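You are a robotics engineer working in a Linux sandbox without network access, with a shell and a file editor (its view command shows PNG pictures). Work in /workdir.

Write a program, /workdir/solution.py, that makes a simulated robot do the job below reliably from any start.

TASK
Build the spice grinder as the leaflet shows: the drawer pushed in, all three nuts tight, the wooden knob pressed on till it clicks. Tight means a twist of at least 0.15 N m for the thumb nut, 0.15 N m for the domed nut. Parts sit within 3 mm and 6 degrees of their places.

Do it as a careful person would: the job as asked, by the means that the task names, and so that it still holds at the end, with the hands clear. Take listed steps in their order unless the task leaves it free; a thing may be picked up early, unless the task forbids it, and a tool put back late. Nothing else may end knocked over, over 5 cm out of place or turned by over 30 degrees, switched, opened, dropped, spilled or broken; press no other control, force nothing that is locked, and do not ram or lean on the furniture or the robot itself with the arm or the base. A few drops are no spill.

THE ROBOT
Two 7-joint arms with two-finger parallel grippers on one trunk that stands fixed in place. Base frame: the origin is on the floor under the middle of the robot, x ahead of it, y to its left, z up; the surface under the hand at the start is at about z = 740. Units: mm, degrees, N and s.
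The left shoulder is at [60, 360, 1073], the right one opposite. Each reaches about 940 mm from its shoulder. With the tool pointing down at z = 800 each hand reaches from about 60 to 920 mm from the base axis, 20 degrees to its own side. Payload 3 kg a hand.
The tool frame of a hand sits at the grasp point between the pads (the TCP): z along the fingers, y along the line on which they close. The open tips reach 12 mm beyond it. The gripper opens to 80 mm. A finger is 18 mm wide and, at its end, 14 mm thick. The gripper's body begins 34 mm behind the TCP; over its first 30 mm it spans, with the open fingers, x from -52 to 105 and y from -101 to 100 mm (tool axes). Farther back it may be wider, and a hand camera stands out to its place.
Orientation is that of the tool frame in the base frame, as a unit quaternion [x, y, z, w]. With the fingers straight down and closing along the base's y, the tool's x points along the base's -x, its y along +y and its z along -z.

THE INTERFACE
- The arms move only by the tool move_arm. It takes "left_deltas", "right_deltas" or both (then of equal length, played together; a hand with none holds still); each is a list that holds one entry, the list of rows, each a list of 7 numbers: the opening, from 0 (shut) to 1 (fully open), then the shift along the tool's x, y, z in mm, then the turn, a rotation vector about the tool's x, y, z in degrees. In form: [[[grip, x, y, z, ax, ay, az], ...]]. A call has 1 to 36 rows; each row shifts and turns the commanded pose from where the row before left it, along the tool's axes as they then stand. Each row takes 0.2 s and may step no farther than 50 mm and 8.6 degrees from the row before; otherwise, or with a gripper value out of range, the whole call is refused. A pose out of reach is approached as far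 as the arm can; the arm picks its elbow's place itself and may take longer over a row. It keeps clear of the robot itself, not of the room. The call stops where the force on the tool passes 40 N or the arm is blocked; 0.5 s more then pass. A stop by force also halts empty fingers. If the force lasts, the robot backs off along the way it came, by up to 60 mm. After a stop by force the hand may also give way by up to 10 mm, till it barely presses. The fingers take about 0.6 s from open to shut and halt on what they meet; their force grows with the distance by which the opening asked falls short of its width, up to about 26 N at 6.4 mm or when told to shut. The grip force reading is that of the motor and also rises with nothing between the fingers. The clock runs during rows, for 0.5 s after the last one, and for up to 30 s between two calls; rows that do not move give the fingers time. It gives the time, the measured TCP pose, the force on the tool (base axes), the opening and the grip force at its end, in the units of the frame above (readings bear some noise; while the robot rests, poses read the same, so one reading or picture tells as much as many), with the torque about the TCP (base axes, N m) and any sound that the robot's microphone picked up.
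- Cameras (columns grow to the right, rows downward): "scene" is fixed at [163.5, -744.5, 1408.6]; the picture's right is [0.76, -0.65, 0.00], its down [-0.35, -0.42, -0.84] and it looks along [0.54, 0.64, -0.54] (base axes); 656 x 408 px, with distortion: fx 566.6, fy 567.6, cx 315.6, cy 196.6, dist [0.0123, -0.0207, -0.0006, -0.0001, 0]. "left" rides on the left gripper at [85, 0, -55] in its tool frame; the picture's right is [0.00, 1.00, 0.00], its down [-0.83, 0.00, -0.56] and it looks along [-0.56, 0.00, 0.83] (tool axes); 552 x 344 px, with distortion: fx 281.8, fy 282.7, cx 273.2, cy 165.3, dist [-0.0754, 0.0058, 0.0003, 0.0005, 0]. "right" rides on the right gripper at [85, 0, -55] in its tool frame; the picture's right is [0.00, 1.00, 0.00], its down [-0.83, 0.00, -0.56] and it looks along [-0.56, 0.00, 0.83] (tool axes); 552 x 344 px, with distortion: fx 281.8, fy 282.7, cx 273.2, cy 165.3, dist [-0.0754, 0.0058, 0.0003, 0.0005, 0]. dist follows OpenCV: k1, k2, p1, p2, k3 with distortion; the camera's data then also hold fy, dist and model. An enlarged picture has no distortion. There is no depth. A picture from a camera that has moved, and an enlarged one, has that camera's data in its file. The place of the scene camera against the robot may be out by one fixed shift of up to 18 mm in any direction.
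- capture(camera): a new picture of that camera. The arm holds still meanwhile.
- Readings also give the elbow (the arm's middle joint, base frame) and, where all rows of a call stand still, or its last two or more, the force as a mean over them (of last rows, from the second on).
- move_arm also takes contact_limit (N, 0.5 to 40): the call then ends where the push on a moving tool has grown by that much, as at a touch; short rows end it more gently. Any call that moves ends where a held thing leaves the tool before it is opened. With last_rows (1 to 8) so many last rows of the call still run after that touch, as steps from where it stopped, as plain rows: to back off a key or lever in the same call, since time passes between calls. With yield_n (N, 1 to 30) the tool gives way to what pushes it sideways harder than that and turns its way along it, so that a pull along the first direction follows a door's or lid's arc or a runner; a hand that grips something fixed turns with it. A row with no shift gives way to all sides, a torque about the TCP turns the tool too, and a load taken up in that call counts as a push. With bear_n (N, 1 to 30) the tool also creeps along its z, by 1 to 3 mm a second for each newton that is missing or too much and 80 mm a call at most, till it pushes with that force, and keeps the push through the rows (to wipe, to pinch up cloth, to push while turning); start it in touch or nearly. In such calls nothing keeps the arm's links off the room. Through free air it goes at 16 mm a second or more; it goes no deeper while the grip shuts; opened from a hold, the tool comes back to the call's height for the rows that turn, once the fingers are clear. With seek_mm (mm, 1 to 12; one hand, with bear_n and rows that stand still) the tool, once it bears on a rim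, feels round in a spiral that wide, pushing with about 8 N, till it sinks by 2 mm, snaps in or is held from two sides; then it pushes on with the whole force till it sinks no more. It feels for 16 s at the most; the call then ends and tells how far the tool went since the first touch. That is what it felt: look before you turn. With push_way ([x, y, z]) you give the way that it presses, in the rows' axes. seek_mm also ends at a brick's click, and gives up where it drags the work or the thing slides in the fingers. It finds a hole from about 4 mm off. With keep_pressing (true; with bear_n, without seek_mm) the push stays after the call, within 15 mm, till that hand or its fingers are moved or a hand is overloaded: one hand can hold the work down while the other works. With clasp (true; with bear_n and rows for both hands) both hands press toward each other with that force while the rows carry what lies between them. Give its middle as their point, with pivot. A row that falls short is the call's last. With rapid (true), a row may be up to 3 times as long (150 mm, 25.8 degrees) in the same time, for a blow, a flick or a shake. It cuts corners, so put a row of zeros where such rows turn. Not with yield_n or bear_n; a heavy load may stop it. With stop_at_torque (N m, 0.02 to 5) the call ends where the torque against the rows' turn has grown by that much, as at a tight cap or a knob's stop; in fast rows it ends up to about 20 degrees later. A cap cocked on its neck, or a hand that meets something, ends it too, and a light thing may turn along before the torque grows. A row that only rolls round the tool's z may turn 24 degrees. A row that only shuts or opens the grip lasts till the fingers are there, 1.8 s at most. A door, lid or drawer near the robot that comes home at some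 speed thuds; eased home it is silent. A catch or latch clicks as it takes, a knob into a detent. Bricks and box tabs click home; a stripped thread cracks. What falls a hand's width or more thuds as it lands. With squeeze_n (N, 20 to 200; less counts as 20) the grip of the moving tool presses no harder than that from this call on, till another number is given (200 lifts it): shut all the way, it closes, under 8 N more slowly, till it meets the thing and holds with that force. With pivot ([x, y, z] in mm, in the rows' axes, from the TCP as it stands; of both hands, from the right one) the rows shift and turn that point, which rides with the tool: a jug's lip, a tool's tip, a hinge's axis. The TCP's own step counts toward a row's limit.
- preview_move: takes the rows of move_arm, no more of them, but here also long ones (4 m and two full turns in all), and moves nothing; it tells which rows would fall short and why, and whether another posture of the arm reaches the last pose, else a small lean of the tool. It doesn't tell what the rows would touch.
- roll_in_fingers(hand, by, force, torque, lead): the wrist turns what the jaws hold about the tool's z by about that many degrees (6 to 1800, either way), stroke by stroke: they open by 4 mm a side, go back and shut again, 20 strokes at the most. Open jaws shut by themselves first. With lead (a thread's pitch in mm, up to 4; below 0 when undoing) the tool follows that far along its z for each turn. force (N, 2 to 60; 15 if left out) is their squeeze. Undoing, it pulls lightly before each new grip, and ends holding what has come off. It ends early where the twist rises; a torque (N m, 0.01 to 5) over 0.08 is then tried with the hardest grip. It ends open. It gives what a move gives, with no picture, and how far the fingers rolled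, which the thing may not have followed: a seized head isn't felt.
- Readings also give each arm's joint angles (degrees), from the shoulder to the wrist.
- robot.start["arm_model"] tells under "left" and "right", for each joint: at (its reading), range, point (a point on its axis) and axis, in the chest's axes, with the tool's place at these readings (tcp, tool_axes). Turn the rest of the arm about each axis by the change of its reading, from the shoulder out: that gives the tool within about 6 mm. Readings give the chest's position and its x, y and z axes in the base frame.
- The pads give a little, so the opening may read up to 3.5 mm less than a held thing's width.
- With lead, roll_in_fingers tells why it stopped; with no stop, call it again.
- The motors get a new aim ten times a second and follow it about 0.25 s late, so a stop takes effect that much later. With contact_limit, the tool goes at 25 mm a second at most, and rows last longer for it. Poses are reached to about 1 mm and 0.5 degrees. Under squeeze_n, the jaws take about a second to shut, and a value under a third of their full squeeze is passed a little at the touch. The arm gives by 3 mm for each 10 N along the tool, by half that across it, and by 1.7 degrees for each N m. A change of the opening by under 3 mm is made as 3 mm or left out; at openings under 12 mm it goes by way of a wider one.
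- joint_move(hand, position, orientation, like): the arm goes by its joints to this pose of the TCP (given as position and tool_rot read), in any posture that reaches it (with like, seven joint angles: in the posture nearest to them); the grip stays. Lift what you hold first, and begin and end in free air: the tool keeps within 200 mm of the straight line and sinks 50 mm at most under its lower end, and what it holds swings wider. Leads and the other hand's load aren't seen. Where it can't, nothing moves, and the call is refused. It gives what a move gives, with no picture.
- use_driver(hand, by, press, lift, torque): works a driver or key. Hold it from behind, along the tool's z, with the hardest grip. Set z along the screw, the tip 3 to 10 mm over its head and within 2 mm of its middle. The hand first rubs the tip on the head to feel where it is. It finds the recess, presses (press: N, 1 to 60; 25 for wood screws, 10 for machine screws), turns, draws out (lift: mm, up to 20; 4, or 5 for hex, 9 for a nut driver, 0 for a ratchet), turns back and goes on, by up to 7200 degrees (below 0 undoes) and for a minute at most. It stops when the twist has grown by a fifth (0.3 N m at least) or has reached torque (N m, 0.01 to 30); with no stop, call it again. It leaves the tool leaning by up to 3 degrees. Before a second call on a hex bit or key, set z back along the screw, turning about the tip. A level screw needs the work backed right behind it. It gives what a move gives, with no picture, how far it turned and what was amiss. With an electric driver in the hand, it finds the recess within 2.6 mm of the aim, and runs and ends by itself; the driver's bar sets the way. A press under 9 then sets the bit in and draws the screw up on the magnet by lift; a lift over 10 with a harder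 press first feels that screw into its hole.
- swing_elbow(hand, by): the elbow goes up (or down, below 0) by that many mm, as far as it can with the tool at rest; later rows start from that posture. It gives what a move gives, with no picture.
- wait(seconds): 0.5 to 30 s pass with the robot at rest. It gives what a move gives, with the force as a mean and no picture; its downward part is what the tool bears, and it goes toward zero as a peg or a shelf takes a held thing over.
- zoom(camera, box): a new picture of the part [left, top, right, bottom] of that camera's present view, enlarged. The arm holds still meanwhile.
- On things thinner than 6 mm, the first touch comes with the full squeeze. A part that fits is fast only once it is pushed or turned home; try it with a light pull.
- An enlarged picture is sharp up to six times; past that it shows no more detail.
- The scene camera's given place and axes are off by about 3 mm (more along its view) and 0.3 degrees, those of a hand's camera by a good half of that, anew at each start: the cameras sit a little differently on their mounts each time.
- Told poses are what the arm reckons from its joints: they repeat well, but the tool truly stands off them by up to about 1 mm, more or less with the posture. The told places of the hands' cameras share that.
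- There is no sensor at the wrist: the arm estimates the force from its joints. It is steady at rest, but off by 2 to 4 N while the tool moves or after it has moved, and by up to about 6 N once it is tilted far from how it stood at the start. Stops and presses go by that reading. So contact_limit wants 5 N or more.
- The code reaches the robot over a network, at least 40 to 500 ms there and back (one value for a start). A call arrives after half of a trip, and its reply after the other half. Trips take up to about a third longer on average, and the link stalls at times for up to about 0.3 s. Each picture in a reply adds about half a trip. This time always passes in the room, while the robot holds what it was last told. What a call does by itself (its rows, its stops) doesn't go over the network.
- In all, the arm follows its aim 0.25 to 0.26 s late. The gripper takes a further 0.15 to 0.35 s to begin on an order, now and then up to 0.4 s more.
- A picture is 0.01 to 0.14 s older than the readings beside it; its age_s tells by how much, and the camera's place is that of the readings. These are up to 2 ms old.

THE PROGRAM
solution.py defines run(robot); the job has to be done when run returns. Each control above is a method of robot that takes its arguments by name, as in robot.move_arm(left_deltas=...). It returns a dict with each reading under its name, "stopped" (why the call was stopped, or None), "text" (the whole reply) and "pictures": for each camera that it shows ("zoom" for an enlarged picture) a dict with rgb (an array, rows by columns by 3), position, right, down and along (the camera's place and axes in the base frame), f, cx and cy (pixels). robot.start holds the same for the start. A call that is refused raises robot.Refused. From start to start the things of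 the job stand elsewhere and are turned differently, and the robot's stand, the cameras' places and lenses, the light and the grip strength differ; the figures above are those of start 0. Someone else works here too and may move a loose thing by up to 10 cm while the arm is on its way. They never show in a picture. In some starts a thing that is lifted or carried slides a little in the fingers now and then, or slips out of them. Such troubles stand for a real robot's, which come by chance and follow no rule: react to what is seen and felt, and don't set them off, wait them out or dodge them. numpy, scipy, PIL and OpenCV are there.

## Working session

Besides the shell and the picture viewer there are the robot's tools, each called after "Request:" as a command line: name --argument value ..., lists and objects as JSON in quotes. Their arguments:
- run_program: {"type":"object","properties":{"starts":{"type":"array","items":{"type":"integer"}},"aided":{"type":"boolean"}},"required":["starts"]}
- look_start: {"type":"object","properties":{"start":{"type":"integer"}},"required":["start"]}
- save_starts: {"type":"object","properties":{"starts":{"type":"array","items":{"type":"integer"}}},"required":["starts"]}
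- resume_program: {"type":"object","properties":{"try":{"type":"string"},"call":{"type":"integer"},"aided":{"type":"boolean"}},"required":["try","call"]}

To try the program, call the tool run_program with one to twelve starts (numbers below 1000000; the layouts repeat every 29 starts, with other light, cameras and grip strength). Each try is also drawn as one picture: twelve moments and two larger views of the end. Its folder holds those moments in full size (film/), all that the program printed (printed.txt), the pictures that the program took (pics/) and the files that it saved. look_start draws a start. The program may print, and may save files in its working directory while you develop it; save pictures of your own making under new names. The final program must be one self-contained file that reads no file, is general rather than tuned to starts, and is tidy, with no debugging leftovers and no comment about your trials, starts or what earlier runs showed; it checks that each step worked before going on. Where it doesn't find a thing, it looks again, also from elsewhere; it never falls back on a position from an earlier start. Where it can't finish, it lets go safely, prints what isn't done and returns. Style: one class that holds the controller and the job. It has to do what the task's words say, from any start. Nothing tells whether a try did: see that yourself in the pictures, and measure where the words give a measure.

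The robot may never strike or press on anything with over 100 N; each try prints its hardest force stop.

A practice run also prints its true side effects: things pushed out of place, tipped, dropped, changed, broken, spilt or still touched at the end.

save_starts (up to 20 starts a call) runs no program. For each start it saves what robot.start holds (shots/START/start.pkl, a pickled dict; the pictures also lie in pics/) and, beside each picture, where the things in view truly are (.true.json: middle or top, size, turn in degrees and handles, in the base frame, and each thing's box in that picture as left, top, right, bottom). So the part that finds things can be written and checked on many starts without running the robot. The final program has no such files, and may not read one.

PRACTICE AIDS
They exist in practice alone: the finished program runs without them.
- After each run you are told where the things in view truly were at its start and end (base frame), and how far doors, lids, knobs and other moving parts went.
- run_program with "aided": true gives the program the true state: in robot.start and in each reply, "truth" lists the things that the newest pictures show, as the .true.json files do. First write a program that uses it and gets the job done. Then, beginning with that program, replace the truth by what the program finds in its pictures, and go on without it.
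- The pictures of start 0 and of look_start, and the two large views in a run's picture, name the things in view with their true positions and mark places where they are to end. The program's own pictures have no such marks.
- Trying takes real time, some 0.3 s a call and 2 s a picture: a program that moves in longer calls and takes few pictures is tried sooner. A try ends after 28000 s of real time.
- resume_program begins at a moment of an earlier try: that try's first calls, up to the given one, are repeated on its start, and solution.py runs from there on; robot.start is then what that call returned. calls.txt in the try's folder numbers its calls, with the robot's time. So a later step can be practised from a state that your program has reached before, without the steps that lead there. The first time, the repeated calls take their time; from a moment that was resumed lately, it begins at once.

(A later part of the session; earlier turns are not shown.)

```bash
cd /workdir && sed -n 230,442p src/60_robot.py
```

```text
                    options += [(cost + way["cost"] - min(side, 100) / 40, hand, way)
                                for cost, way in zip(costs, alike) if cost < np.inf]
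            yield level * 4, sorted(options, key=lambda option: option[0])[:16]

    def plan(self, name, goals, for_fitting):
        """The best hand, hold and goal for taking a part to one of the goals, or None."""
        if not goals or self.covered(name):
            return None
        pose, points = self.pose_of(name), self.points(name)
        known, twist = {}, 50 * (for_fitting and name == "crank")
        changes = [np.eye(4)] + [shift(x=85)] * (for_fitting and name == "drawer")
        best, choice, least = np.inf, None, min(extra for _, extra in goals)
        for level, options in self.takers(name, holds(name, pose, for_fitting)):
            for cost, hand, way in options:
                if cost + least + 1 >= best:
                    break
                targets = [goal @ way["grasp"] for goal, _ in goals]
                drops = np.clip(1.5 - lowest(finger_solids(0), targets), 0, 6) * is_tipped(pose)
                targets = [raised(target, drop) for target, drop in zip(targets, drops)]
                keys = [(hand, *np.round(target[:3], 2).flat) for target in targets]
                fresh = [k for k, key in enumerate(keys) if key not in known]
                if fresh:
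                    costs = sum(self.strain(hand, [targets[k] @ change for k in fresh],
                                            way["width"] + 9, points, twist) for change in changes)
                    known.update(zip([keys[k] for k in fresh], costs))
                for (goal, extra), key, target, drop in zip(goals, keys, targets, drops):
                    swing = abs(wrap(heading_of(target) - heading_of(pose @ way["grasp"])))
                    total = cost + extra + known[key] + swing / 120 + drop
                    if total < best:
                        best, choice = total, (hand, way, goal)
            if best < level + least + 6:
                break
        return choice

    # ------------------------------------------------------------ seeing

    def view_of(self, hand, picture):
        camera = shift(*picture["position"])
        axes = np.transpose([picture["right"], picture["down"], picture["along"]])
        camera[:3, :3] = Rotation.from_matrix(axes).as_matrix()
        tool = self.tool(hand)
        return dict(rgb=np.ascontiguousarray(picture["rgb"], np.uint8), told=inv(tool) @ camera,
                    camera=tool @ self.camera_fix.get(hand, CAMERA_MOUNT), tool=tool, hand=hand,
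                    fx=picture["f"], fy=picture.get("fy", picture["f"]), cx=picture["cx"],
                    cy=picture["cy"], dist=picture.get("dist", [0.0] * 5),
                    table=self.table_colour.get(hand),
                    hands=placed(finger_solids(self.gap(hand)), tool))

    def look(self, hand, around=None):
        """A view from a hand's camera; enlarged round some points, if they are given."""
        if around is None:
            self.lens[hand] = self.call("capture", camera=hand)["pictures"][hand]
            return self.view_of(hand, self.lens[hand])
        whole = self.view_of(hand, self.lens[hand])
        size = np.array(whole["rgb"].shape[1::-1])
        pixels = np.clip(project(whole, around)[0], 0, size)
        half = size / 2 * np.clip(((np.ptp(pixels, axis=0) + 36) / size).max(), 1 / 5, 1)
        middle = np.clip((pixels.min(axis=0) + pixels.max(axis=0)) / 2, half, size - half)
        box = [int(value) for value in (*(middle - half), *(middle + half))]
        return self.view_of(hand, self.call("zoom", camera=hand, box=box)["pictures"]["zoom"])

    def calibrate(self, views):
        """Find how each camera truly sits, from the open fingers in its views."""
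        for hand in HANDS:
            own = [view for view in views if view["hand"] == hand]
            in_tool = [dict(view, camera=CAMERA_MOUNT, hands=[]) for view in own]
            offset, found = fit_pose(OPEN_PADS, np.eye(4), in_tool, [], (3, 3, 3, 0.01, 0.01, 0.01), 9)
            if found < 0.4:
                raise RuntimeError(f"the {hand} camera does not show its fingers")
            self.camera_fix[hand], self.table_colour[hand] = inv(offset) @ CAMERA_MOUNT, table_colour(own)
            for view in own:
                view.update(camera=view["tool"] @ self.camera_fix[hand], table=self.table_colour[hand])

    def sweep(self, stations):
        """Views of the table from both hands."""
        views = []
        for number, (x, lean, *sides) in enumerate(stations):
            goals = {hand: shift(x, y, 1020) @ DOWN @ turn(y=lean) for hand, y in zip(HANDS, sides)}
            if number == 0:
                for hand in sorted(HANDS, key=lambda h: -abs(goals[h][1, 3])):
                    self.travel(hand, goals[hand], floor=1020)
            else:
                rows = {hand: self.rows(hand, between(self.tool(hand), goals[hand])) for hand in HANDS}
                count = max(map(len, rows.values())) + 1
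                self.call("move_arm", **{
                    hand + "_deltas": [own + [own[0][:1] + [0.0] * 6] * (count - len(own))]
                    for hand, own in rows.items()})
            for hand in HANDS:
                views.append(self.look(hand))
                views[-1]["hands"] += placed(self.carried(hand), self.tool(hand))
        return views

    def match(self, name, pose, views, known):
        """A thing's pose refined from a guess, and how well the views bear it out."""
        solids, spread = self.body(name), (3, 3, 1, 0.5, 0.5, 10 if is_tipped(pose) else 4)
        pose, edges = fit_pose(solids, pose, views, known, spread, 8)
        colours = colour_share(solids, pose, views, known)
        return pose, (2 * edges + colours) * (min(edges, colours) > 0.27)

    def search(self, name, views, known, wall, ways):
        """The pose of a thing on the table, or None if nothing in the views is like it."""
        allowed = GRID[..., 0] < wall - (70 if name == "leaflet" else 20)
        best, choice, layer = 0.0, None, layer_maker(views, known)
        for lie, yaws in ways:
            for score, guess in candidates(layer, self.body(name), lie, yaws, allowed, 3):
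                pose, likeness = self.match(name, guess, views, known) if score > 0.27 else (None, 0)
                if likeness and score + likeness > best:
                    best, choice = score + likeness, pose
        return choice

    def inspect(self, name):
        """Look closely from two sides at a part that may lie any way; tells whether it is there."""
        points = carry(self.loose[name], cloud(name))
        middle = (points.min(axis=0) + points.max(axis=0)) / 2
        hand, others, views = HANDS[int(middle[1] < 0)], self.solids(name), []
        poses = [shift(*middle[:2], HIGH) @ turn(z=heading) @ DOWN @ shift(x=ahead)
                 for heading in range(-60, 61, 30) for ahead in (40, 150)]
        poses = [pose for pose, room in zip(poses, solve_arm(self.arms[hand], poses)[1])
                 if room > 8 and not hidden(middle[None], (pose @ CAMERA_MOUNT)[:3, 3], others)[0]]
        if poses:
            self.make_way(hand, *HANDS)
            for pose in (poses[0], poses[-1]):
                self.travel(hand, pose)
                views.append(self.look(hand, middle + 1.3 * (points - middle)))
            guesses = [centred(name, on_table(0, 0, yaw) @ lie, middle)
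                       for lie, yaws in lies(name) for yaw in yaws] if is_round(name) else []
            for spread, starts in (((3, 3, 1, 1, 1, 8), [self.loose[name], *guesses]), ((1, 1, 2, 5, 5, 2), ())):
                pose = self.measure(name, views, spread, 8, guesses=starts)
                if pose is None:
                    return False
                self.loose[name] = levelled(pose) if tilt_of(pose) < 3 else pose
        return True

    def survey(self):
        """Find everything that lies on the table, from further places where need be."""
        missing = [name for name in SEARCH_ORDER if name not in self.fitted
                   and not (self.load and self.load["name"] == name)]
        views, known = [], []
        for stations in SURVEYS:
            any_way = bool(self.loose)
            views += self.sweep(stations)
            if len(self.camera_fix) < len(HANDS):
                self.calibrate(views)
            wall = wall_distance(views)
            for name in [name for name in missing if name in self.loose]:
                guess = self.loose[name]
                if name == "case":
                    guess = on_table(*guess[:2, 3], yaw_of(guess))
                pose, likeness = self.match(name, guess, views, self.solids(name, *self.fitted))
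                if likeness:
                    self.loose[name] = pose
                    known += placed(self.body(name), pose)
                    missing.remove(name)
            for name in list(missing):
                pose = self.search(name, views, known, wall, lies(name)[:None if any_way else 1])
                if pose is None:
                    continue
                if name == "case" and "drawer" not in self.fitted:
                    pose = self.facing(pose, views)
                self.loose[name] = pose
                if any_way and name in SEATS and not self.inspect(name):
                    del self.loose[name]
                    continue
                known += placed(self.body(name), self.loose[name])
                missing.remove(name)
            if not missing:
                return
        raise RuntimeError("not found: " + ", ".join(missing))

    def facing(self, case, views):
        """The case's pose, turned so that its opening is on the side where it shows dark."""
        face = np.array([(x, -58.3, z) for x in range(-35, 36, 5) for z in range(20, 52, 5)])
        closed = [dict(solid, holes=()) for solid in placed(SOLIDS["case"], case)]
        for stations in (SURVEYS[1], None):
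            darkness = [colour_votes(views, "black", points, closed).sum()
                        - colour_votes(views, "dark wood", points, closed).sum()
                        for points in (carry(case, face), carry(case @ turn(z=180), face))]
            if abs(darkness[0] - darkness[1]) > 0.4 * len(face) or stations is None:
                return case @ turn(z=180 * np.argmax(darkness))
            views = views + self.sweep(stations)

    def measure(self, name, views, spread, reach=5.0, axes=np.eye(4), guesses=()):
        """The pose of a part near where it should be, or None if it is not seen there."""
        others = self.solids(name)
        fits = [fit_pose(SOLIDS[name], guess, views, others, spread, reach, axes)
                for guess in guesses or [self.pose_of(name)]]
        pose, edges = max(fits, key=lambda fit: fit[1])
        colours = colour_share(SOLIDS[name], pose, views, others)
        return pose if edges > 0.33 and edges + colours > 0.7 else None

    def relocate(self, name, view):
        """Measure a part on the table anew; it may lie flat or be propped up."""
        spread = (3, 3, 0.8, 0.3, 0.3, 5 if is_tipped(self.loose[name]) else 2)
        if name == "crank":
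            spread = (3, 3, 2, 4, 4, 2)
        pose = self.measure(name, [view], spread, reach=7)
        if pose is None:
            raise RuntimeError(f"the {name} is not where it was")
        self.loose[name] = levelled(pose) if tilt_of(pose) < 3 else pose

    def check_grip(self):
        if self.gap(self.load["hand"]) < self.load["width"] / 2:
            name, self.load = self.load["name"], None
            if name != "case":
                del self.loose[name]
            raise RuntimeError(f"the {name} slipped out of the fingers")

    def check_load(self, views):
        """Measure how the part lies in the fingers."""
        tool = self.tool(self.load["hand"])
        pose = self.measure(self.load["name"], views, (2, 0.2, 2, 0.7, 4, 0.7), 7, axes=tool)
        if pose is not None:
            self.load["grasp"] = inv(pose) @ tool
```

```bash
cd /workdir && sed -n 1,330p src/70_job.py
```

```text
    def check_neighbours(self, name, view):
        """Stop if something that should show near a part is gone from its place."""
        for other in self.loose:
            if norm(self.loose[other][:2, 3] - self.loose[name][:2, 3]) < 170:
                solids = placed(SOLIDS[other], self.loose[other])
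                colour = main_colour(solids)
                points = np.vstack([surface_points(s, 2) for s in solids if s["colour"] == colour])
                votes = colour_votes([view], colour, points, self.solids())
                if len(votes) > 0.15 * len(points) and votes.mean() < 0.15:
                    raise RuntimeError(f"the {other} has been moved")

    # ------------------------------------------------------------ taking and putting down

    def pick(self, name, hand, way):
        self.make_way(hand, *HANDS)
        self.opening[hand] = way["opening"]
        before = self.loose[name] @ way["taken"] @ shift(z=-45)
        self.travel(hand, at_height(before, HIGH))
        self.check_neighbours(name, self.look(hand))
        if not self.move(hand, before):
            raise RuntimeError(f"the hand met something over the {name}")
        self.relocate(name, self.look(hand, carry(self.loose[name], cloud(name))))
        grasp = self.loose[name] @ way["taken"]
        self.close_in(hand, grasp)
        self.set_opening(hand, 0)
        if abs(self.gap(hand) - way["width"]) > min(4.0, way["width"] / 2):
            self.set_opening(hand, way["opening"])
            self.withdraw(hand, 45)
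            raise RuntimeError(f"the fingers missed the {name}")
        self.load = dict(hand=hand, name=name, grasp=way["grasp"], width=way["width"])
        if name != "case":
            self.move(hand, raised(self.tool(hand), 18), step=6)

    def let_go(self):
        """Open the fingers and draw them back; returns where the part was left."""
        hand, name = self.load["hand"], self.load["name"]
        pose = self.pose_of(name)
        self.set_opening(hand, self.gap(hand) + 9)
        self.load, self.loose[name] = None, pose
        self.withdraw(hand, 45)
        return pose

    def put_down(self, goal):
        """Set the part in hand on the table; one that is not upright may roll or topple."""
        hand, name = self.load["hand"], self.load["name"]
        self.travel(hand, raised(goal, 18) @ self.load["grasp"], floor=0)
        self.check_load([self.look(hand, carry(self.pose_of(name), cloud(name)))])
        self.settle(hand, raised(goal, 12) @ self.load["grasp"])
        tips = lowest(finger_solids(self.gap(hand) + 9), [goal @ self.load["grasp"]])[0]
        self.move(hand, raised(goal, max(-2, 0.5 - tips)) @ self.load["grasp"], step=3, contact_limit=6)
        left = self.let_go()
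        if not is_tipped(goal):
            self.loose[name] = on_table(*left[:2, 3], yaw_of(left))
        elif not self.inspect(name):
            raise RuntimeError(f"the {name} has rolled away")

    def slide_case(self, goal):
        """The case is too heavy to hang from its rim, so it is drawn over the table."""
        hand = self.load["hand"]
        grasp = self.load["grasp"] = inv(self.loose["case"]) @ self.tool(hand)
        path = [raised(pose, 2) @ grasp for pose in table_path(self.loose["case"], goal, 6, 2.5)]
        arrived = self.follow(hand, path + [raised(path[-1], -2)])
        self.let_go()
        self.check_case(hand, 6)
        if not arrived:
            raise RuntimeError("the case was held up on its way")

    # ------------------------------------------------------------ thinking ahead

    def kept_free(self, case, lane):
        """The room that is needed to bring the case to a pose, and to work on it there."""
        rooms = placed([CASE_ROOM, *DRAWER_ROOM] if lane else [CASE_ROOM], case)
        return rooms + [room for pose in table_path(self.loose["case"], case, 25, 12)
                        for room in placed([SLIDING_ROOM], pose)]

    def free_places(self, name, case, lying=False):
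        """Spots where a part is handy and in no one's way, each as poses with their costs."""
        own, points = cloud(name), self.points(name)
        middle = (own[:, :2].min(axis=0) + own[:, :2].max(axis=0)) / 2
        radius = norm(own[:, :2] - middle, axis=1).max()
        if lying:
            radius = max(radius, np.ptp(own[:, 2]) / 2) + 15
        spots = np.array([(x, y, TABLE_Z + np.ptp(own[:, 2]))
                          for x in range(440, 741, 20) for y in range(-440, 441, 20)])
        gaps = [cKDTree(points[points[:, 2] > TABLE_Z + z, :2]).query(spots[:, :2])[0] - margin
                for z, margin in ((-5, 25), (35, 45))]
        gaps += [distance_to(room, carry(inv(room["frame"]), spots))
                 for room in self.kept_free(case, "drawer" not in self.fitted)]
        free = np.min(gaps, axis=0) - radius
        costs = (norm(spots - self.pose_of(name)[:3, 3], axis=1) / 80 + np.abs(spots[:, 1]) / 200
                 + np.maximum(0, 35 - free) / 6)
        yaws = (-45, 0, 45, 135, 180, 225)
        if is_round(name) or name == "drawer":
            yaws = range(0, 360, 30) if is_round(name) else range(-135, -44, 30)
        chosen = []
        for k in np.argsort(costs):
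            if free[k] > 0 and all(norm(spots[k] - spots[other]) > 60 for other in chosen):
                chosen.append(k)
        return [[(on_table(*spots[k, :2], yaw) @ shift(*-middle), costs[k]) for yaw in yaws]
                for k in chosen]

    def covered(self, name):
        """Whether something lies on a part."""
        return clearances(SOLIDS[name], [raised(self.loose[name], 7)], self.points(name))[0] < -0.5

    def neighbour(self, name):
        """The nearest small part beside a given one."""
        own = cKDTree(carry(self.loose[name], cloud(name)))
        gaps = {other: own.query(carry(pose, cloud(other)))[0].min()
                for other, pose in self.loose.items() if other in SEATS and other != name}
        if min(gaps.values(), default=np.inf) > 90:
            raise RuntimeError(f"the {name} is out of reach")
        return min(gaps, key=gaps.get)

    @contextlib.contextmanager
    def imagined(self):
        """Moves that are thought out in here leave the known places as they were."""
        saved = dict(self.loose), dict(self.fitted)
        try:
            yield
        finally:
            self.loose, self.fitted = saved

    def seats(self, name):
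        """The poses in the case's frame in which a part may be fitted."""
        if name == "crank":
            return self.crank_seats()
        seat = levelled(self.fitted["crank"]) @ shift(90, 0, 8) if name == "knob" else SEATS[name][0]
        if name == "drawer":
            return [seat @ shift(y=-48)]
        return [seat @ turn(z=yaw) for yaw in range(0, 360, 15 if is_round(name) else 180)]

    def plan_fitting(self, name):
        return self.plan(name, [(self.loose["case"] @ seat, 0) for seat in self.seats(name)], True)

    def places_aside(self, name, case):
        return [place for spot in self.free_places(name, case)[:8] for place in spot]

    def places_to_fit_from(self, name, case):
        places = []
        for spot in self.free_places(name, case):
            for group in [spot] if is_round(name) else [[place] for place in spot]:
                with self.imagined():
                    self.loose[name] = group[0][0]
                    places += group if self.plan_fitting(name) else []
            if len(places) >= 5 * len(spot):
                break
        return places

    def places_to_lie(self, name, case):
        """Places where a part that cannot be stood up at once lies better than it does."""
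        places, pose = [], self.pose_of(name)
        tilts = [tilt for tilt in TILTS[name] if 0 < tilt < min(tilt_of(pose) + 10, 100)]
        spin = np.degrees(np.arctan2(-pose[2, 1], -pose[2, 0]))
        for spot, tilt in itertools.product(self.free_places(name, case, True)[:5], tilts):
            for place, cost in spot:
                head = carry(place, (120, 0, 0)) - case[:3, 3]
                goal = centred(name, place @ resting(name, tilt) @ turn(z=-spin), place[:3, 3])
                places.append((goal, cost + tilt / 10 + max(0, 230 - norm(head)) / 8))
        return places

    def think_move(self, name, places, case, may_clear=True):
        """Moves that bring a part to one of places(name, case), after what hems it in."""
        moves = []
        for _ in range(3 if may_clear else 1):
            choice = self.plan(name, places(name, case), False)
            if not choice and is_round(name) and is_tipped(self.loose[name]):
                choice = self.plan(name, self.places_to_lie(name, case), False)
            if choice:
                self.loose[name] = choice[2]
                return moves + [(name, *choice)]
            if may_clear:
                moves += self.think_move(self.neighbour(name), self.places_aside, case, False)
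        raise RuntimeError(f"the {name} cannot be taken")

    def think_slide(self, station):
        """Moves that bring the case to a station, changing the hold where one won't do."""
        path, moves = [self.loose["case"], *table_path(self.loose["case"], station, 25, 8)], []
        while len(path) > 1:
            points, options = self.points("case"), []
            for _, takers in self.takers("case", holds("case", path[0], False)):
                for cost, hand, way in takers:
                    costs = self.strain(hand, [p @ way["taken"] for p in path], way["opening"], points)
                    count = np.argmax(np.append(costs, np.inf))
                    options.append((cost + costs[:count].max(initial=0) - 30 * count, count, hand, way))
            _, count, hand, way = min(options, key=lambda option: option[0], default=[0] * 4)
            if count < 2 or len(moves) > 2:
                raise RuntimeError("the case cannot be brought there")
            path = path[count - 1:]
            self.loose["case"] = path[0]
            moves.append(("case", hand, way, path[0]))
        return moves

    def think_fitting(self, name):
        """The moves that make a part ready to be fitted, and the plan for fitting it."""
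        moves = []
        for _ in range(4):
            choice = self.plan_fitting(name)
            if choice:
                return moves, choice
            moves += self.think_move(name, self.places_to_fit_from, self.loose["case"])
        raise RuntimeError(f"no hold was found for the {name}")

    def carry_out(self, moves):
        """Make moves, up to one whose outcome calls for a new plan."""
        for name, hand, way, goal in moves:
            self.pick(name, hand, way)
            (self.slide_case if name == "case" else self.put_down)(goal)
            if is_tipped(goal):
                return

    def make_ready(self, name):
        """Bring a part to where it can be fitted from; returns the hand, hold and seat for that."""
        for _ in range(6):
            with self.imagined():
                moves, (hand, way, goal) = self.think_fitting(name)
            if not moves:
                return hand, way, inv(self.loose["case"]) @ goal
            self.carry_out(moves)
        raise RuntimeError(f"the {name} cannot be made ready")

    def take(self, name):
        """Pick a part up in a hold that can fit it; returns the seat that it is to go to."""
        hand, way, seat = self.make_ready(name)
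        self.pick(name, hand, way)
        return seat

    def in_the_way(self, case):
        """The things that would hinder bringing the case to a pose, or the work there."""
        names, slack = [], 7 * (case is self.loose["case"])
        for lane, group in ((False, {"drawer"}), (True, self.loose.keys() - {"case", "drawer"})):
            points = {name: carry(self.loose[name], cloud(name)[::9]) for name in group}
            owners = np.repeat(list(points), [len(own) for own in points.values()])
            points = np.vstack(list(points.values()))
            for room in self.kept_free(case, lane):
                names += owners[inside(room, carry(inv(room["frame"]), points), slack)].tolist()
        return sorted(set(names))

    def stations(self):
        """Poses for the case, handiest first, each with the parts that lie in its way."""
        now = self.loose["case"]
        poses = [on_table(x, y, yaw) for x, y, yaw in itertools.product(
            range(560, 701, 20), range(-80, 101, 20), range(-195, 16, 15))]
        if 550 < now[0, 3] < 710 and abs(now[1, 3]) < 110 and now[1, 0] < 0.4:
            poses.append(now)
        options = []
        for pose in poses:
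            names = self.in_the_way(pose)
            if not {"leaflet", "rest"} & set(names):
                cost = (7 * len(names) + 10 * (pose is not now) + norm(pose[:2, 3] - now[:2, 3]) / 80
                        + norm(pose[:2, 3] - (610, 0)) / 20 + abs(wrap(yaw_of(pose) + 90)) / 100
                        + abs(wrap(yaw_of(pose) - yaw_of(now))) / 60)
                options.append((cost, pose, names))
        tried = []
        for _, pose, names in sorted(options, key=lambda option: option[0]):
            if all(norm((inv(pose) @ other - np.eye(4)) @ (0, 80, 0, 1)) > 35 for other in tried):
                tried.append(pose)
                yield pose, names

    def rehearse(self):
        """Think the building through; returns the first part that could not be fitted."""
        for name, (seat, _) in SEATS.items():
            try:
                self.think_fitting(name)
            except RuntimeError:
                return name
            self.fitted[name] = seat
            del self.loose[name]
        return None

    def think_station(self):
        """Moves that bring the case where the hands can work, and parts where they can get them."""
        for station, first in itertools.islice(self.stations(), 40):
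            while len(set(first)) == len(first):
                with self.imagined():
                    try:
                        moves = [move for name in first
                                 for move in self.think_move(name, self.places_aside, station)]
                        if station is not self.loose["case"]:
                            moves += self.think_slide(station)
                    except RuntimeError:
                        break
                    first.append(self.rehearse())
                if first[-1] is None:
                    return moves
        raise RuntimeError("there is no room to work on the case")

    # ------------------------------------------------------------ the steps

    def station_case(self):
        for _ in range(8):
            moves = self.think_station()
            if not moves:
                return
            self.carry_out(moves)

    def check_case(self, hand, doubt=2):
        """Measure the case from where a hand is; returns the view."""
        view, case = self.look(hand), self.loose["case"]
        case = self.measure("case", [view], (doubt, doubt, 1, 0.25, 0.25, doubt / 2), 3 * doubt,
                            guesses=[on_table(*case[:2, 3], yaw_of(case))])
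        if case is None:
            raise RuntimeError("the case is not where it was")
        self.loose["case"] = case
        return view

    def aim(self, name, seat):
        """Measure the case and the part in hand; returns the pose the part is to reach."""
        hand = self.load["hand"]
        view, held = self.check_case(hand), carry(self.pose_of(name), cloud(name))
        close = self.look(hand, held) if np.ptp(held, axis=0).max() < 70 else view
        self.check_load([close])
        goal = self.loose["case"] @ seat
        if name in GUIDES:
            guide, point = GUIDES[name]
            pose = self.measure(guide, [view, close], (0.4, 0.4, 1, 0.3, 0.3, 0.5), reach=3)
            goal[:2, 3] = carry(self.pose_of(guide) if pose is None else pose, point)[:2]
        return goal

    def bear_down(self, hand, poses, force, **options):
        """Move through poses while pressing straight down."""
        down = [float(value) for value in -self.tool(hand)[2, :3]]
        self.follow(hand, poses, bear_n=force, push_way=down, **options)

    def lower(self, name, seat, slack):
        """Lower the part in hand on to its seat, until it is no more than slack above it."""
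        hand, entry = self.load["hand"], SEATS[name][1] - seat[2, 3]
        top = self.points(*self.loose.keys() - {"case"}, name)[:, 2].max() - TABLE_Z - seat[2, 3]
        goal = self.loose["case"] @ seat
        self.travel(hand, raised(goal, max(top, entry) + 12) @ self.load["grasp"], floor=0)
```

```bash
cd /workdir && sed -n 330,660p src/70_job.py
```

```text
        self.travel(hand, raised(goal, max(top, entry) + 12) @ self.load["grasp"], floor=0)
        if top > entry + 10:
            goal = self.aim(name, seat)
            self.settle(hand, raised(goal, top + 8) @ self.load["grasp"])

        def left():
            return self.pose_of(name)[2, 3] - goal[2, 3]

        for _ in range(3):
            self.move(hand, raised(goal, entry + 8) @ self.load["grasp"], step=10)
            goal = self.aim(name, seat)
            self.settle(hand, raised(goal, entry + 2.5) @ self.load["grasp"])
            self.move(hand, raised(goal, -2) @ self.load["grasp"], step=3, contact_limit=6)
            if left() > slack:
                self.bear_down(hand, [self.tool(hand)] * 4, 9, seek_mm=4)
                goal = self.aim(name, seat)
            if left() <= slack and norm(self.pose_of(name)[:2, 3] - goal[:2, 3]) < 3.5:
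                return goal
            self.move(hand, raised(self.tool(hand), max(0, entry + 8 - left())), step=5)
        raise RuntimeError(f"the {name} does not go on")

    def sighted(self, hand, name):
        """Measure the case and a part on it; tells whether the part was seen."""
        self.check_case(hand)
        close = self.look(hand, carry(self.pose_of(name), cloud(name)))
        spread, guesses = (0.6, 0.6, 3, 1, 1, 2), ()
        if name == "crank":
            clamped = "domed nut" in self.fitted and self.seated("domed nut", SEATS["domed nut"][0])
            hub = self.loose["case"] @ SEATS[name][0] @ turn(z=yaw_of(self.fitted[name]))
            spread = (0.6, 0.6, 0.6, 0.4, 0.4, 2) if clamped else (0.6, 0.6, 1.5, 1, 1, 2)
            guesses = [hub @ turn(z=yaw) @ shift(20) @ turn(y=droop) @ shift(-20)
                       for yaw in range(-15, 16, 5) for droop in ((0,) if clamped else (0, 6, 13))]
        pose = self.measure(name, [close], spread, reach=7, guesses=guesses)
        if pose is not None:
            self.fitted[name] = inv(self.loose["case"]) @ pose
        return pose is not None

    def seated(self, name, seat, tolerance=2.5):
        error = inv(seat) @ self.fitted[name]
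        play = 2 * (name in GUIDES)
        return max(abs(error[2, 3]), norm(error[:2, 3]) - play, tilt_of(error) / 2) < tolerance

    def leave(self, name, seat, tolerance=2.5):
        """Let go of the part in hand, and see that it stays in its seat."""
        hand = self.load["hand"]
        self.let_go()
        self.fitted[name] = seat
        del self.loose[name]
        if not (self.sighted(hand, name) and self.seated(name, seat, tolerance)):
            self.loose[name] = self.loose["case"] @ self.fitted.pop(name)
            raise RuntimeError(f"the {name} is not seated")
        if name != "crank":
            self.fitted[name] = seat

    def fit_part(self, name, above=0.0):
        """Put a part on; nuts and the knob come to rest some way above their seats."""
        seat = self.take(name)
        self.lower(name, seat, above + (6.5 if name == "bridge" else 3.5))
        self.leave(name, raised(seat, above), 2.5 + above / 2)

    def fit_drawer(self):
        (hand, way, _), seat = self.make_ready("drawer"), SEATS["drawer"][0]
        self.make_way(hand, *HANDS)
        self.travel(hand, self.loose["case"] @ seat @ shift(0, 20, 150) @ way["grasp"])
        self.check_case(hand)
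        self.pick("drawer", hand, way)
        self.travel(hand, self.loose["case"] @ seat @ shift(0, -122, 10) @ self.load["grasp"], floor=0)
        for side, rise in ((0, 0), (0, 0), (1, 0), (-1, 0), (0, 1), (0, -1)):
            self.check_load([self.look(hand)])
            goal = self.loose["case"] @ seat @ shift(side, 0, 1.2 + rise)
            self.settle(hand, goal @ shift(y=-112) @ self.load["grasp"])
            self.move(hand, goal @ shift(y=-39) @ self.load["grasp"], step=4, contact_limit=6)
            if (inv(goal) @ self.pose_of("drawer"))[1, 3] > -60:
                self.let_go()
                self.fitted["drawer"] = inv(self.loose["case"]) @ self.loose.pop("drawer")
                return
            self.move(hand, goal @ shift(y=-114) @ self.load["grasp"], step=5)
        raise RuntimeError("the drawer does not go in")

    def reach_for(self, name, poses, opening, hands=HANDS, twist=0, back=45):
        """Bring the handiest hand before one of some poses given in a fitted part's frame."""
        frame, points, options = levelled(self.pose_of(name)), self.points(name), []
        for hand in hands:
            costs = self.strain(hand, [frame @ pose for pose in poses], opening, points, twist)
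            way = norm(self.tool(hand)[:3, 3] - frame[:3, 3]) / 100
            options.append((costs.min() + way, hand, np.argmin(costs)))
        cost, hand, best = min(options)
        if cost == np.inf:
            raise RuntimeError(f"the {name} is out of reach")
        self.make_way(hand, *hands)
        self.opening[hand] = 80.0 if opening == 0 else opening
        self.travel(hand, frame @ poses[best] @ shift(z=-back), floor=0)
        self.sighted(hand, name)
        self.opening[hand] = opening
        return hand, levelled(self.pose_of(name)) @ poses[best]

    def close_in(self, hand, pose):
        """Go the last stretch to a pose along the tool, feeling for anything in the way."""
        self.settle(hand, pose @ shift(z=-38))
        if not self.move(hand, pose, step=5, contact_limit=10):
            self.withdraw(hand, 45)
            raise RuntimeError(f"the {hand} hand met something")
        self.settle(hand, pose)

    def push_drawer(self):
        seat, touch = SEATS["drawer"][0], shift(0, -72, 30) @ turn(z=90) @ DOWN
        hand, before = self.reach_for("drawer", [shift(y=-18) @ touch], 0, back=140)
        home = self.loose["case"] @ seat @ touch
        self.move(hand, raised(before, 38))
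        self.close_in(hand, before)
        self.move(hand, home @ shift(x=-6), step=3, contact_limit=8)
        self.fitted["drawer"] = seat @ shift(y=min(0, -(inv(home) @ self.tool(hand))[0, 3]))
        self.move(hand, self.tool(hand) @ shift(x=12), step=6)
        self.opening[hand] = 80.0
        self.travel(hand, home @ shift(-40, 0, -140), floor=0)
        if not (self.sighted(hand, "drawer") and self.seated("drawer", seat)):
            raise RuntimeError("the drawer is not home")

    def reach_round(self, name, hands=HANDS, twist=0):
        """Put an open hand round a round part that is on the grinder; returns the hand."""
        height, width, _ = ROUND_HOLDS[name]
        poses = [shift(z=height) @ turn(z=a) @ DOWN for a in range(0, 360, 15)]
        hand, grasp = self.reach_for(name, poses, width + 12, hands, twist)
        self.close_in(hand, grasp)
        return hand

    def turn_wrist(self, hand, angle):
        """Roll the tool until the arm's last joint reads an angle."""
        turns = np.linspace(0, self.reading[hand + "_joint angles"][6] - angle, 16)
        self.follow(hand, [self.tool(hand) @ turn(z=part) for part in turns[1:]])

    def roll(self, hand, degrees):
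        """Spin a nut down lightly, until the twist rises or it has gone so far."""
        wrist, reply = self.reading[hand + "_joint angles"][6], dict(stopped=None)
        while degrees > 60 and not reply["stopped"]:
            reply = self.call("roll_in_fingers", hand=hand, by=min(degrees, 1800), force=15,
                              torque=0.2, lead=1.0)
            degrees -= max(reply["fingers rolled"], 300)
        self.opening[hand] = self.gap(hand)
        self.turn_wrist(hand, wrist)

    def wring(self, hand):
        """Turn a nut with the hardest grip. It is tight once its corners push the jaws apart."""
        middle, opening = self.tool(hand), self.opening[hand]
        for _ in range(4):
            self.move(hand, middle @ turn(z=-45))
            self.set_opening(hand, 0)
            gaps = []
            for angle in range(-37, 46, 9):
                self.move(hand, middle @ turn(z=angle))
                gaps.append(self.gap(hand))
            self.set_opening(hand, opening)
            if np.max(gaps - np.minimum.accumulate(gaps)) > 0.55:
                break
        self.move(hand, middle)
        return np.max(gaps - np.minimum.accumulate(gaps)) > 0.55

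    def tighten(self, name, hands=HANDS, turns=None):
        """Turn a nut tight, or just run it down by some turns."""
        hand, tight = self.reach_round(name, hands, twist=50), False
        for _ in range(1 if turns else 4):
            self.roll(hand, 360 * (turns or 9))
            tight = not turns and self.wring(hand)
            if tight:
                break
        self.withdraw(hand, 45)
        self.fitted[name] = shift(z=SEATS[name][0][2, 3] - self.fitted[name][2, 3]) @ self.fitted[name]
        seen = self.sighted(hand, name)
        if not turns and not (tight and seen and self.seated(name, SEATS[name][0])):
            raise RuntimeError(f"the {name} is not tight")

    def crank_seats(self):
        """Seats in which one hand can hold the crank still while the other turns its nut."""
        case, points, options = self.loose["case"], self.points("crank"), []
        nut = [case @ shift(z=180) @ turn(z=a) @ DOWN for a in range(0, 360, 60)]
        for holder, turner, side in (("left", "right", 1), ("right", "left", -1)):
            yaws = np.arange(100, 171, 10)
            seats = [SEATS["crank"][0] @ turn(z=side * yaw - yaw_of(case)) for yaw in yaws]
            costs = self.strain(holder, [case @ seat @ CRANK_FORK for seat in seats], 30, points)
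            costs += self.strain(turner, nut, 36, points).min() + np.abs(yaws - 130) / 10
            options += [(cost, seat) for cost, seat in zip(costs, seats) if cost < np.inf]
        return [seat for _, seat in sorted(options, key=lambda option: option[0])[:4]]

    def fit_crank(self):
        """Put the crank on the shaft, and twist it until it sinks over the square."""
        seat = self.take("crank")
        hand = self.load["hand"]
        goal = self.lower("crank", seat, 11.5)
        for angles in (range(0, 50, 2), range(48, -50, -2), range(-48, 1, 2)):
            start = self.tool(hand) @ turn(z=-angles[0])
            self.bear_down(hand, [start @ turn(z=angle) for angle in angles], 5)
        if self.pose_of("crank")[2, 3] > goal[2, 3] + 3.5:
            raise RuntimeError("the crank does not sink over the square")
        self.leave("crank", seat, 8)

    def tighten_domed_nut(self):
        """One hand keeps the crank from turning while the other turns the nut."""
        holder = HANDS[int(self.pose_of("crank")[1, 0] < 0)]
        turner, = set(HANDS) - {holder}
        self.stand_by(turner)
        fork = shift(z=SEATS["crank"][0][2, 3] - self.fitted["crank"][2, 3]) @ CRANK_FORK
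        self.close_in(*self.reach_for("crank", [fork], 40, [holder]))
        self.set_opening(holder, 20)
        self.tighten("domed nut", [turner])
        self.fitted["crank"] = SEATS["crank"][0] @ turn(z=yaw_of(self.fitted["crank"]))
        self.stand_by(turner)
        self.set_opening(holder, 40)
        self.withdraw(holder, 60)
        self.stand_by(holder)

    def swing_crank(self):
        """Turn the shaft by its nut until the crank points as the leaflet shows."""
        for _ in range(6):
            angle = np.clip(-wrap(yaw_of(self.fitted["crank"])), -70, 70)
            if abs(angle) < 1.5:
                return
            hand = self.reach_round("domed nut", twist=abs(angle))
            opening = self.opening[hand]
            self.set_opening(hand, 0)
            self.move(hand, self.tool(hand) @ turn(z=-angle))
            self.set_opening(hand, opening)
            self.withdraw(hand, 45)
            self.fitted["crank"] = self.fitted["crank"] @ turn(z=angle)
            self.sighted(hand, "crank")
        raise RuntimeError("the crank does not point the right way")

    def fit_knob(self):
        self.clicked = False
        self.fit_part("knob", 3)

    def press_knob(self):
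        """Bear on the knob with shut fingers, harder and harder until it clicks."""
        poses = [shift(z=52) @ turn(z=a) @ DOWN for a in range(0, 360, 15)]
        hand, over = self.reach_for("knob", poses, 0)
        self.move(hand, over @ shift(z=-3), step=10)
        self.settle(hand, over)
        self.move(hand, over @ shift(z=15), step=2, contact_limit=6)
        for force in (14, 22, 30):
            if not self.clicked:
                self.bear_down(hand, [self.tool(hand)] * 8, force)
        if not self.clicked:
            self.move(hand, self.tool(hand) @ shift(z=18), step=0.6)
        self.withdraw(hand, 20)
        self.opening[hand] = 80.0
        self.withdraw(hand, 25)
        seat = self.seats("knob")[0]
        if not (self.sighted(hand, "knob") and self.clicked and self.seated("knob", seat, 4)):
            raise RuntimeError("the knob has not clicked on")

    def steps(self):
        step = functools.partial
        first, second = "first thumb nut", "second thumb nut"
        return [
            ("find", self.survey),
            ("case", self.station_case),
            ("drawer", self.fit_drawer),
            ("push", self.push_drawer),
            *[(name, step(self.fit_part, name)) for name in ("ring", "shaft", "hopper", "bridge")],
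            (first, step(self.fit_part, first, 6)),
            ("run down", step(self.tighten, first, turns=5.4)),
            (second, step(self.fit_part, second, 6)),
            ("tighten second", step(self.tighten, second)),
            ("tighten first", step(self.tighten, first)),
            *[(name, step(self.fit_part, name)) for name in ("bushing", "collar")],
            ("crank", self.fit_crank),
            ("domed nut", step(self.fit_part, "domed nut", 6)),
            ("tighten domed", self.tighten_domed_nut),
            ("swing", self.swing_crank),
            ("knob", self.fit_knob),
            ("press", self.press_knob),
            ("swing back", self.swing_crank),
        ]

    def clear_hands(self):
        """After trouble: draw both hands back, with what they hold."""
        for hand in sorted(HANDS, key=lambda h: -self.tool(h)[2, 3]):
            if self.carried(hand):
                self.move(hand, raised(self.tool(hand), 10), step=5)
                continue
            if self.tool(hand)[2, 3] < HIGH - 20:
                self.set_opening(hand, min(80, max(self.gap(hand), self.opening[hand]) + 9))
                self.withdraw(hand, 45)
            low, high = self.arms[hand]["range"][6]
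            wrist = self.reading[hand + "_joint angles"][6]
            if not low + 5 < wrist < high - 5:
                self.turn_wrist(hand, np.clip(wrist, low + 40, high - 40))
            self.opening[hand] = 80.0

    def recover(self):
        """Put down what is still in hand, and look the table over again."""
        self.clear_hands()
        if self.load:
            hand, name, grasp = (self.load[key] for key in ("hand", "name", "grasp"))
            places = self.places_aside(name, self.loose["case"])
            if is_round(name) and is_tipped(self.pose_of(name)):
                places += self.places_to_lie(name, self.loose["case"])
            costs = self.strain(hand, [raised(place, 4) @ grasp for place, _ in places],
                                self.gap(hand) + 9, self.points(name)) + [cost for _, cost in places]
            self.stand_by(*set(HANDS) - {hand})
            self.put_down(places[np.argmin(costs)][0])
        self.survey()

    def attempt(self, label, step):
        for tries in range(8):
            try:
                if tries:
                    self.recover()
                step()
                return True
            except (RuntimeError, self.robot.Refused) as trouble:
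                print(f"{label}: {trouble}")
        return False

    def build(self):
        steps = self.steps()
        while steps and self.attempt(*steps[0]):
            del steps[0]
        self.clear_hands()
        for hand in HANDS:
            with contextlib.suppress(RuntimeError):
                self.stand_by(hand)
        print("Not done: " + ", ".join(label for label, _ in steps) if steps else "The grinder is built.")


def run(robot):
    GrinderBuilder(robot).build()
```

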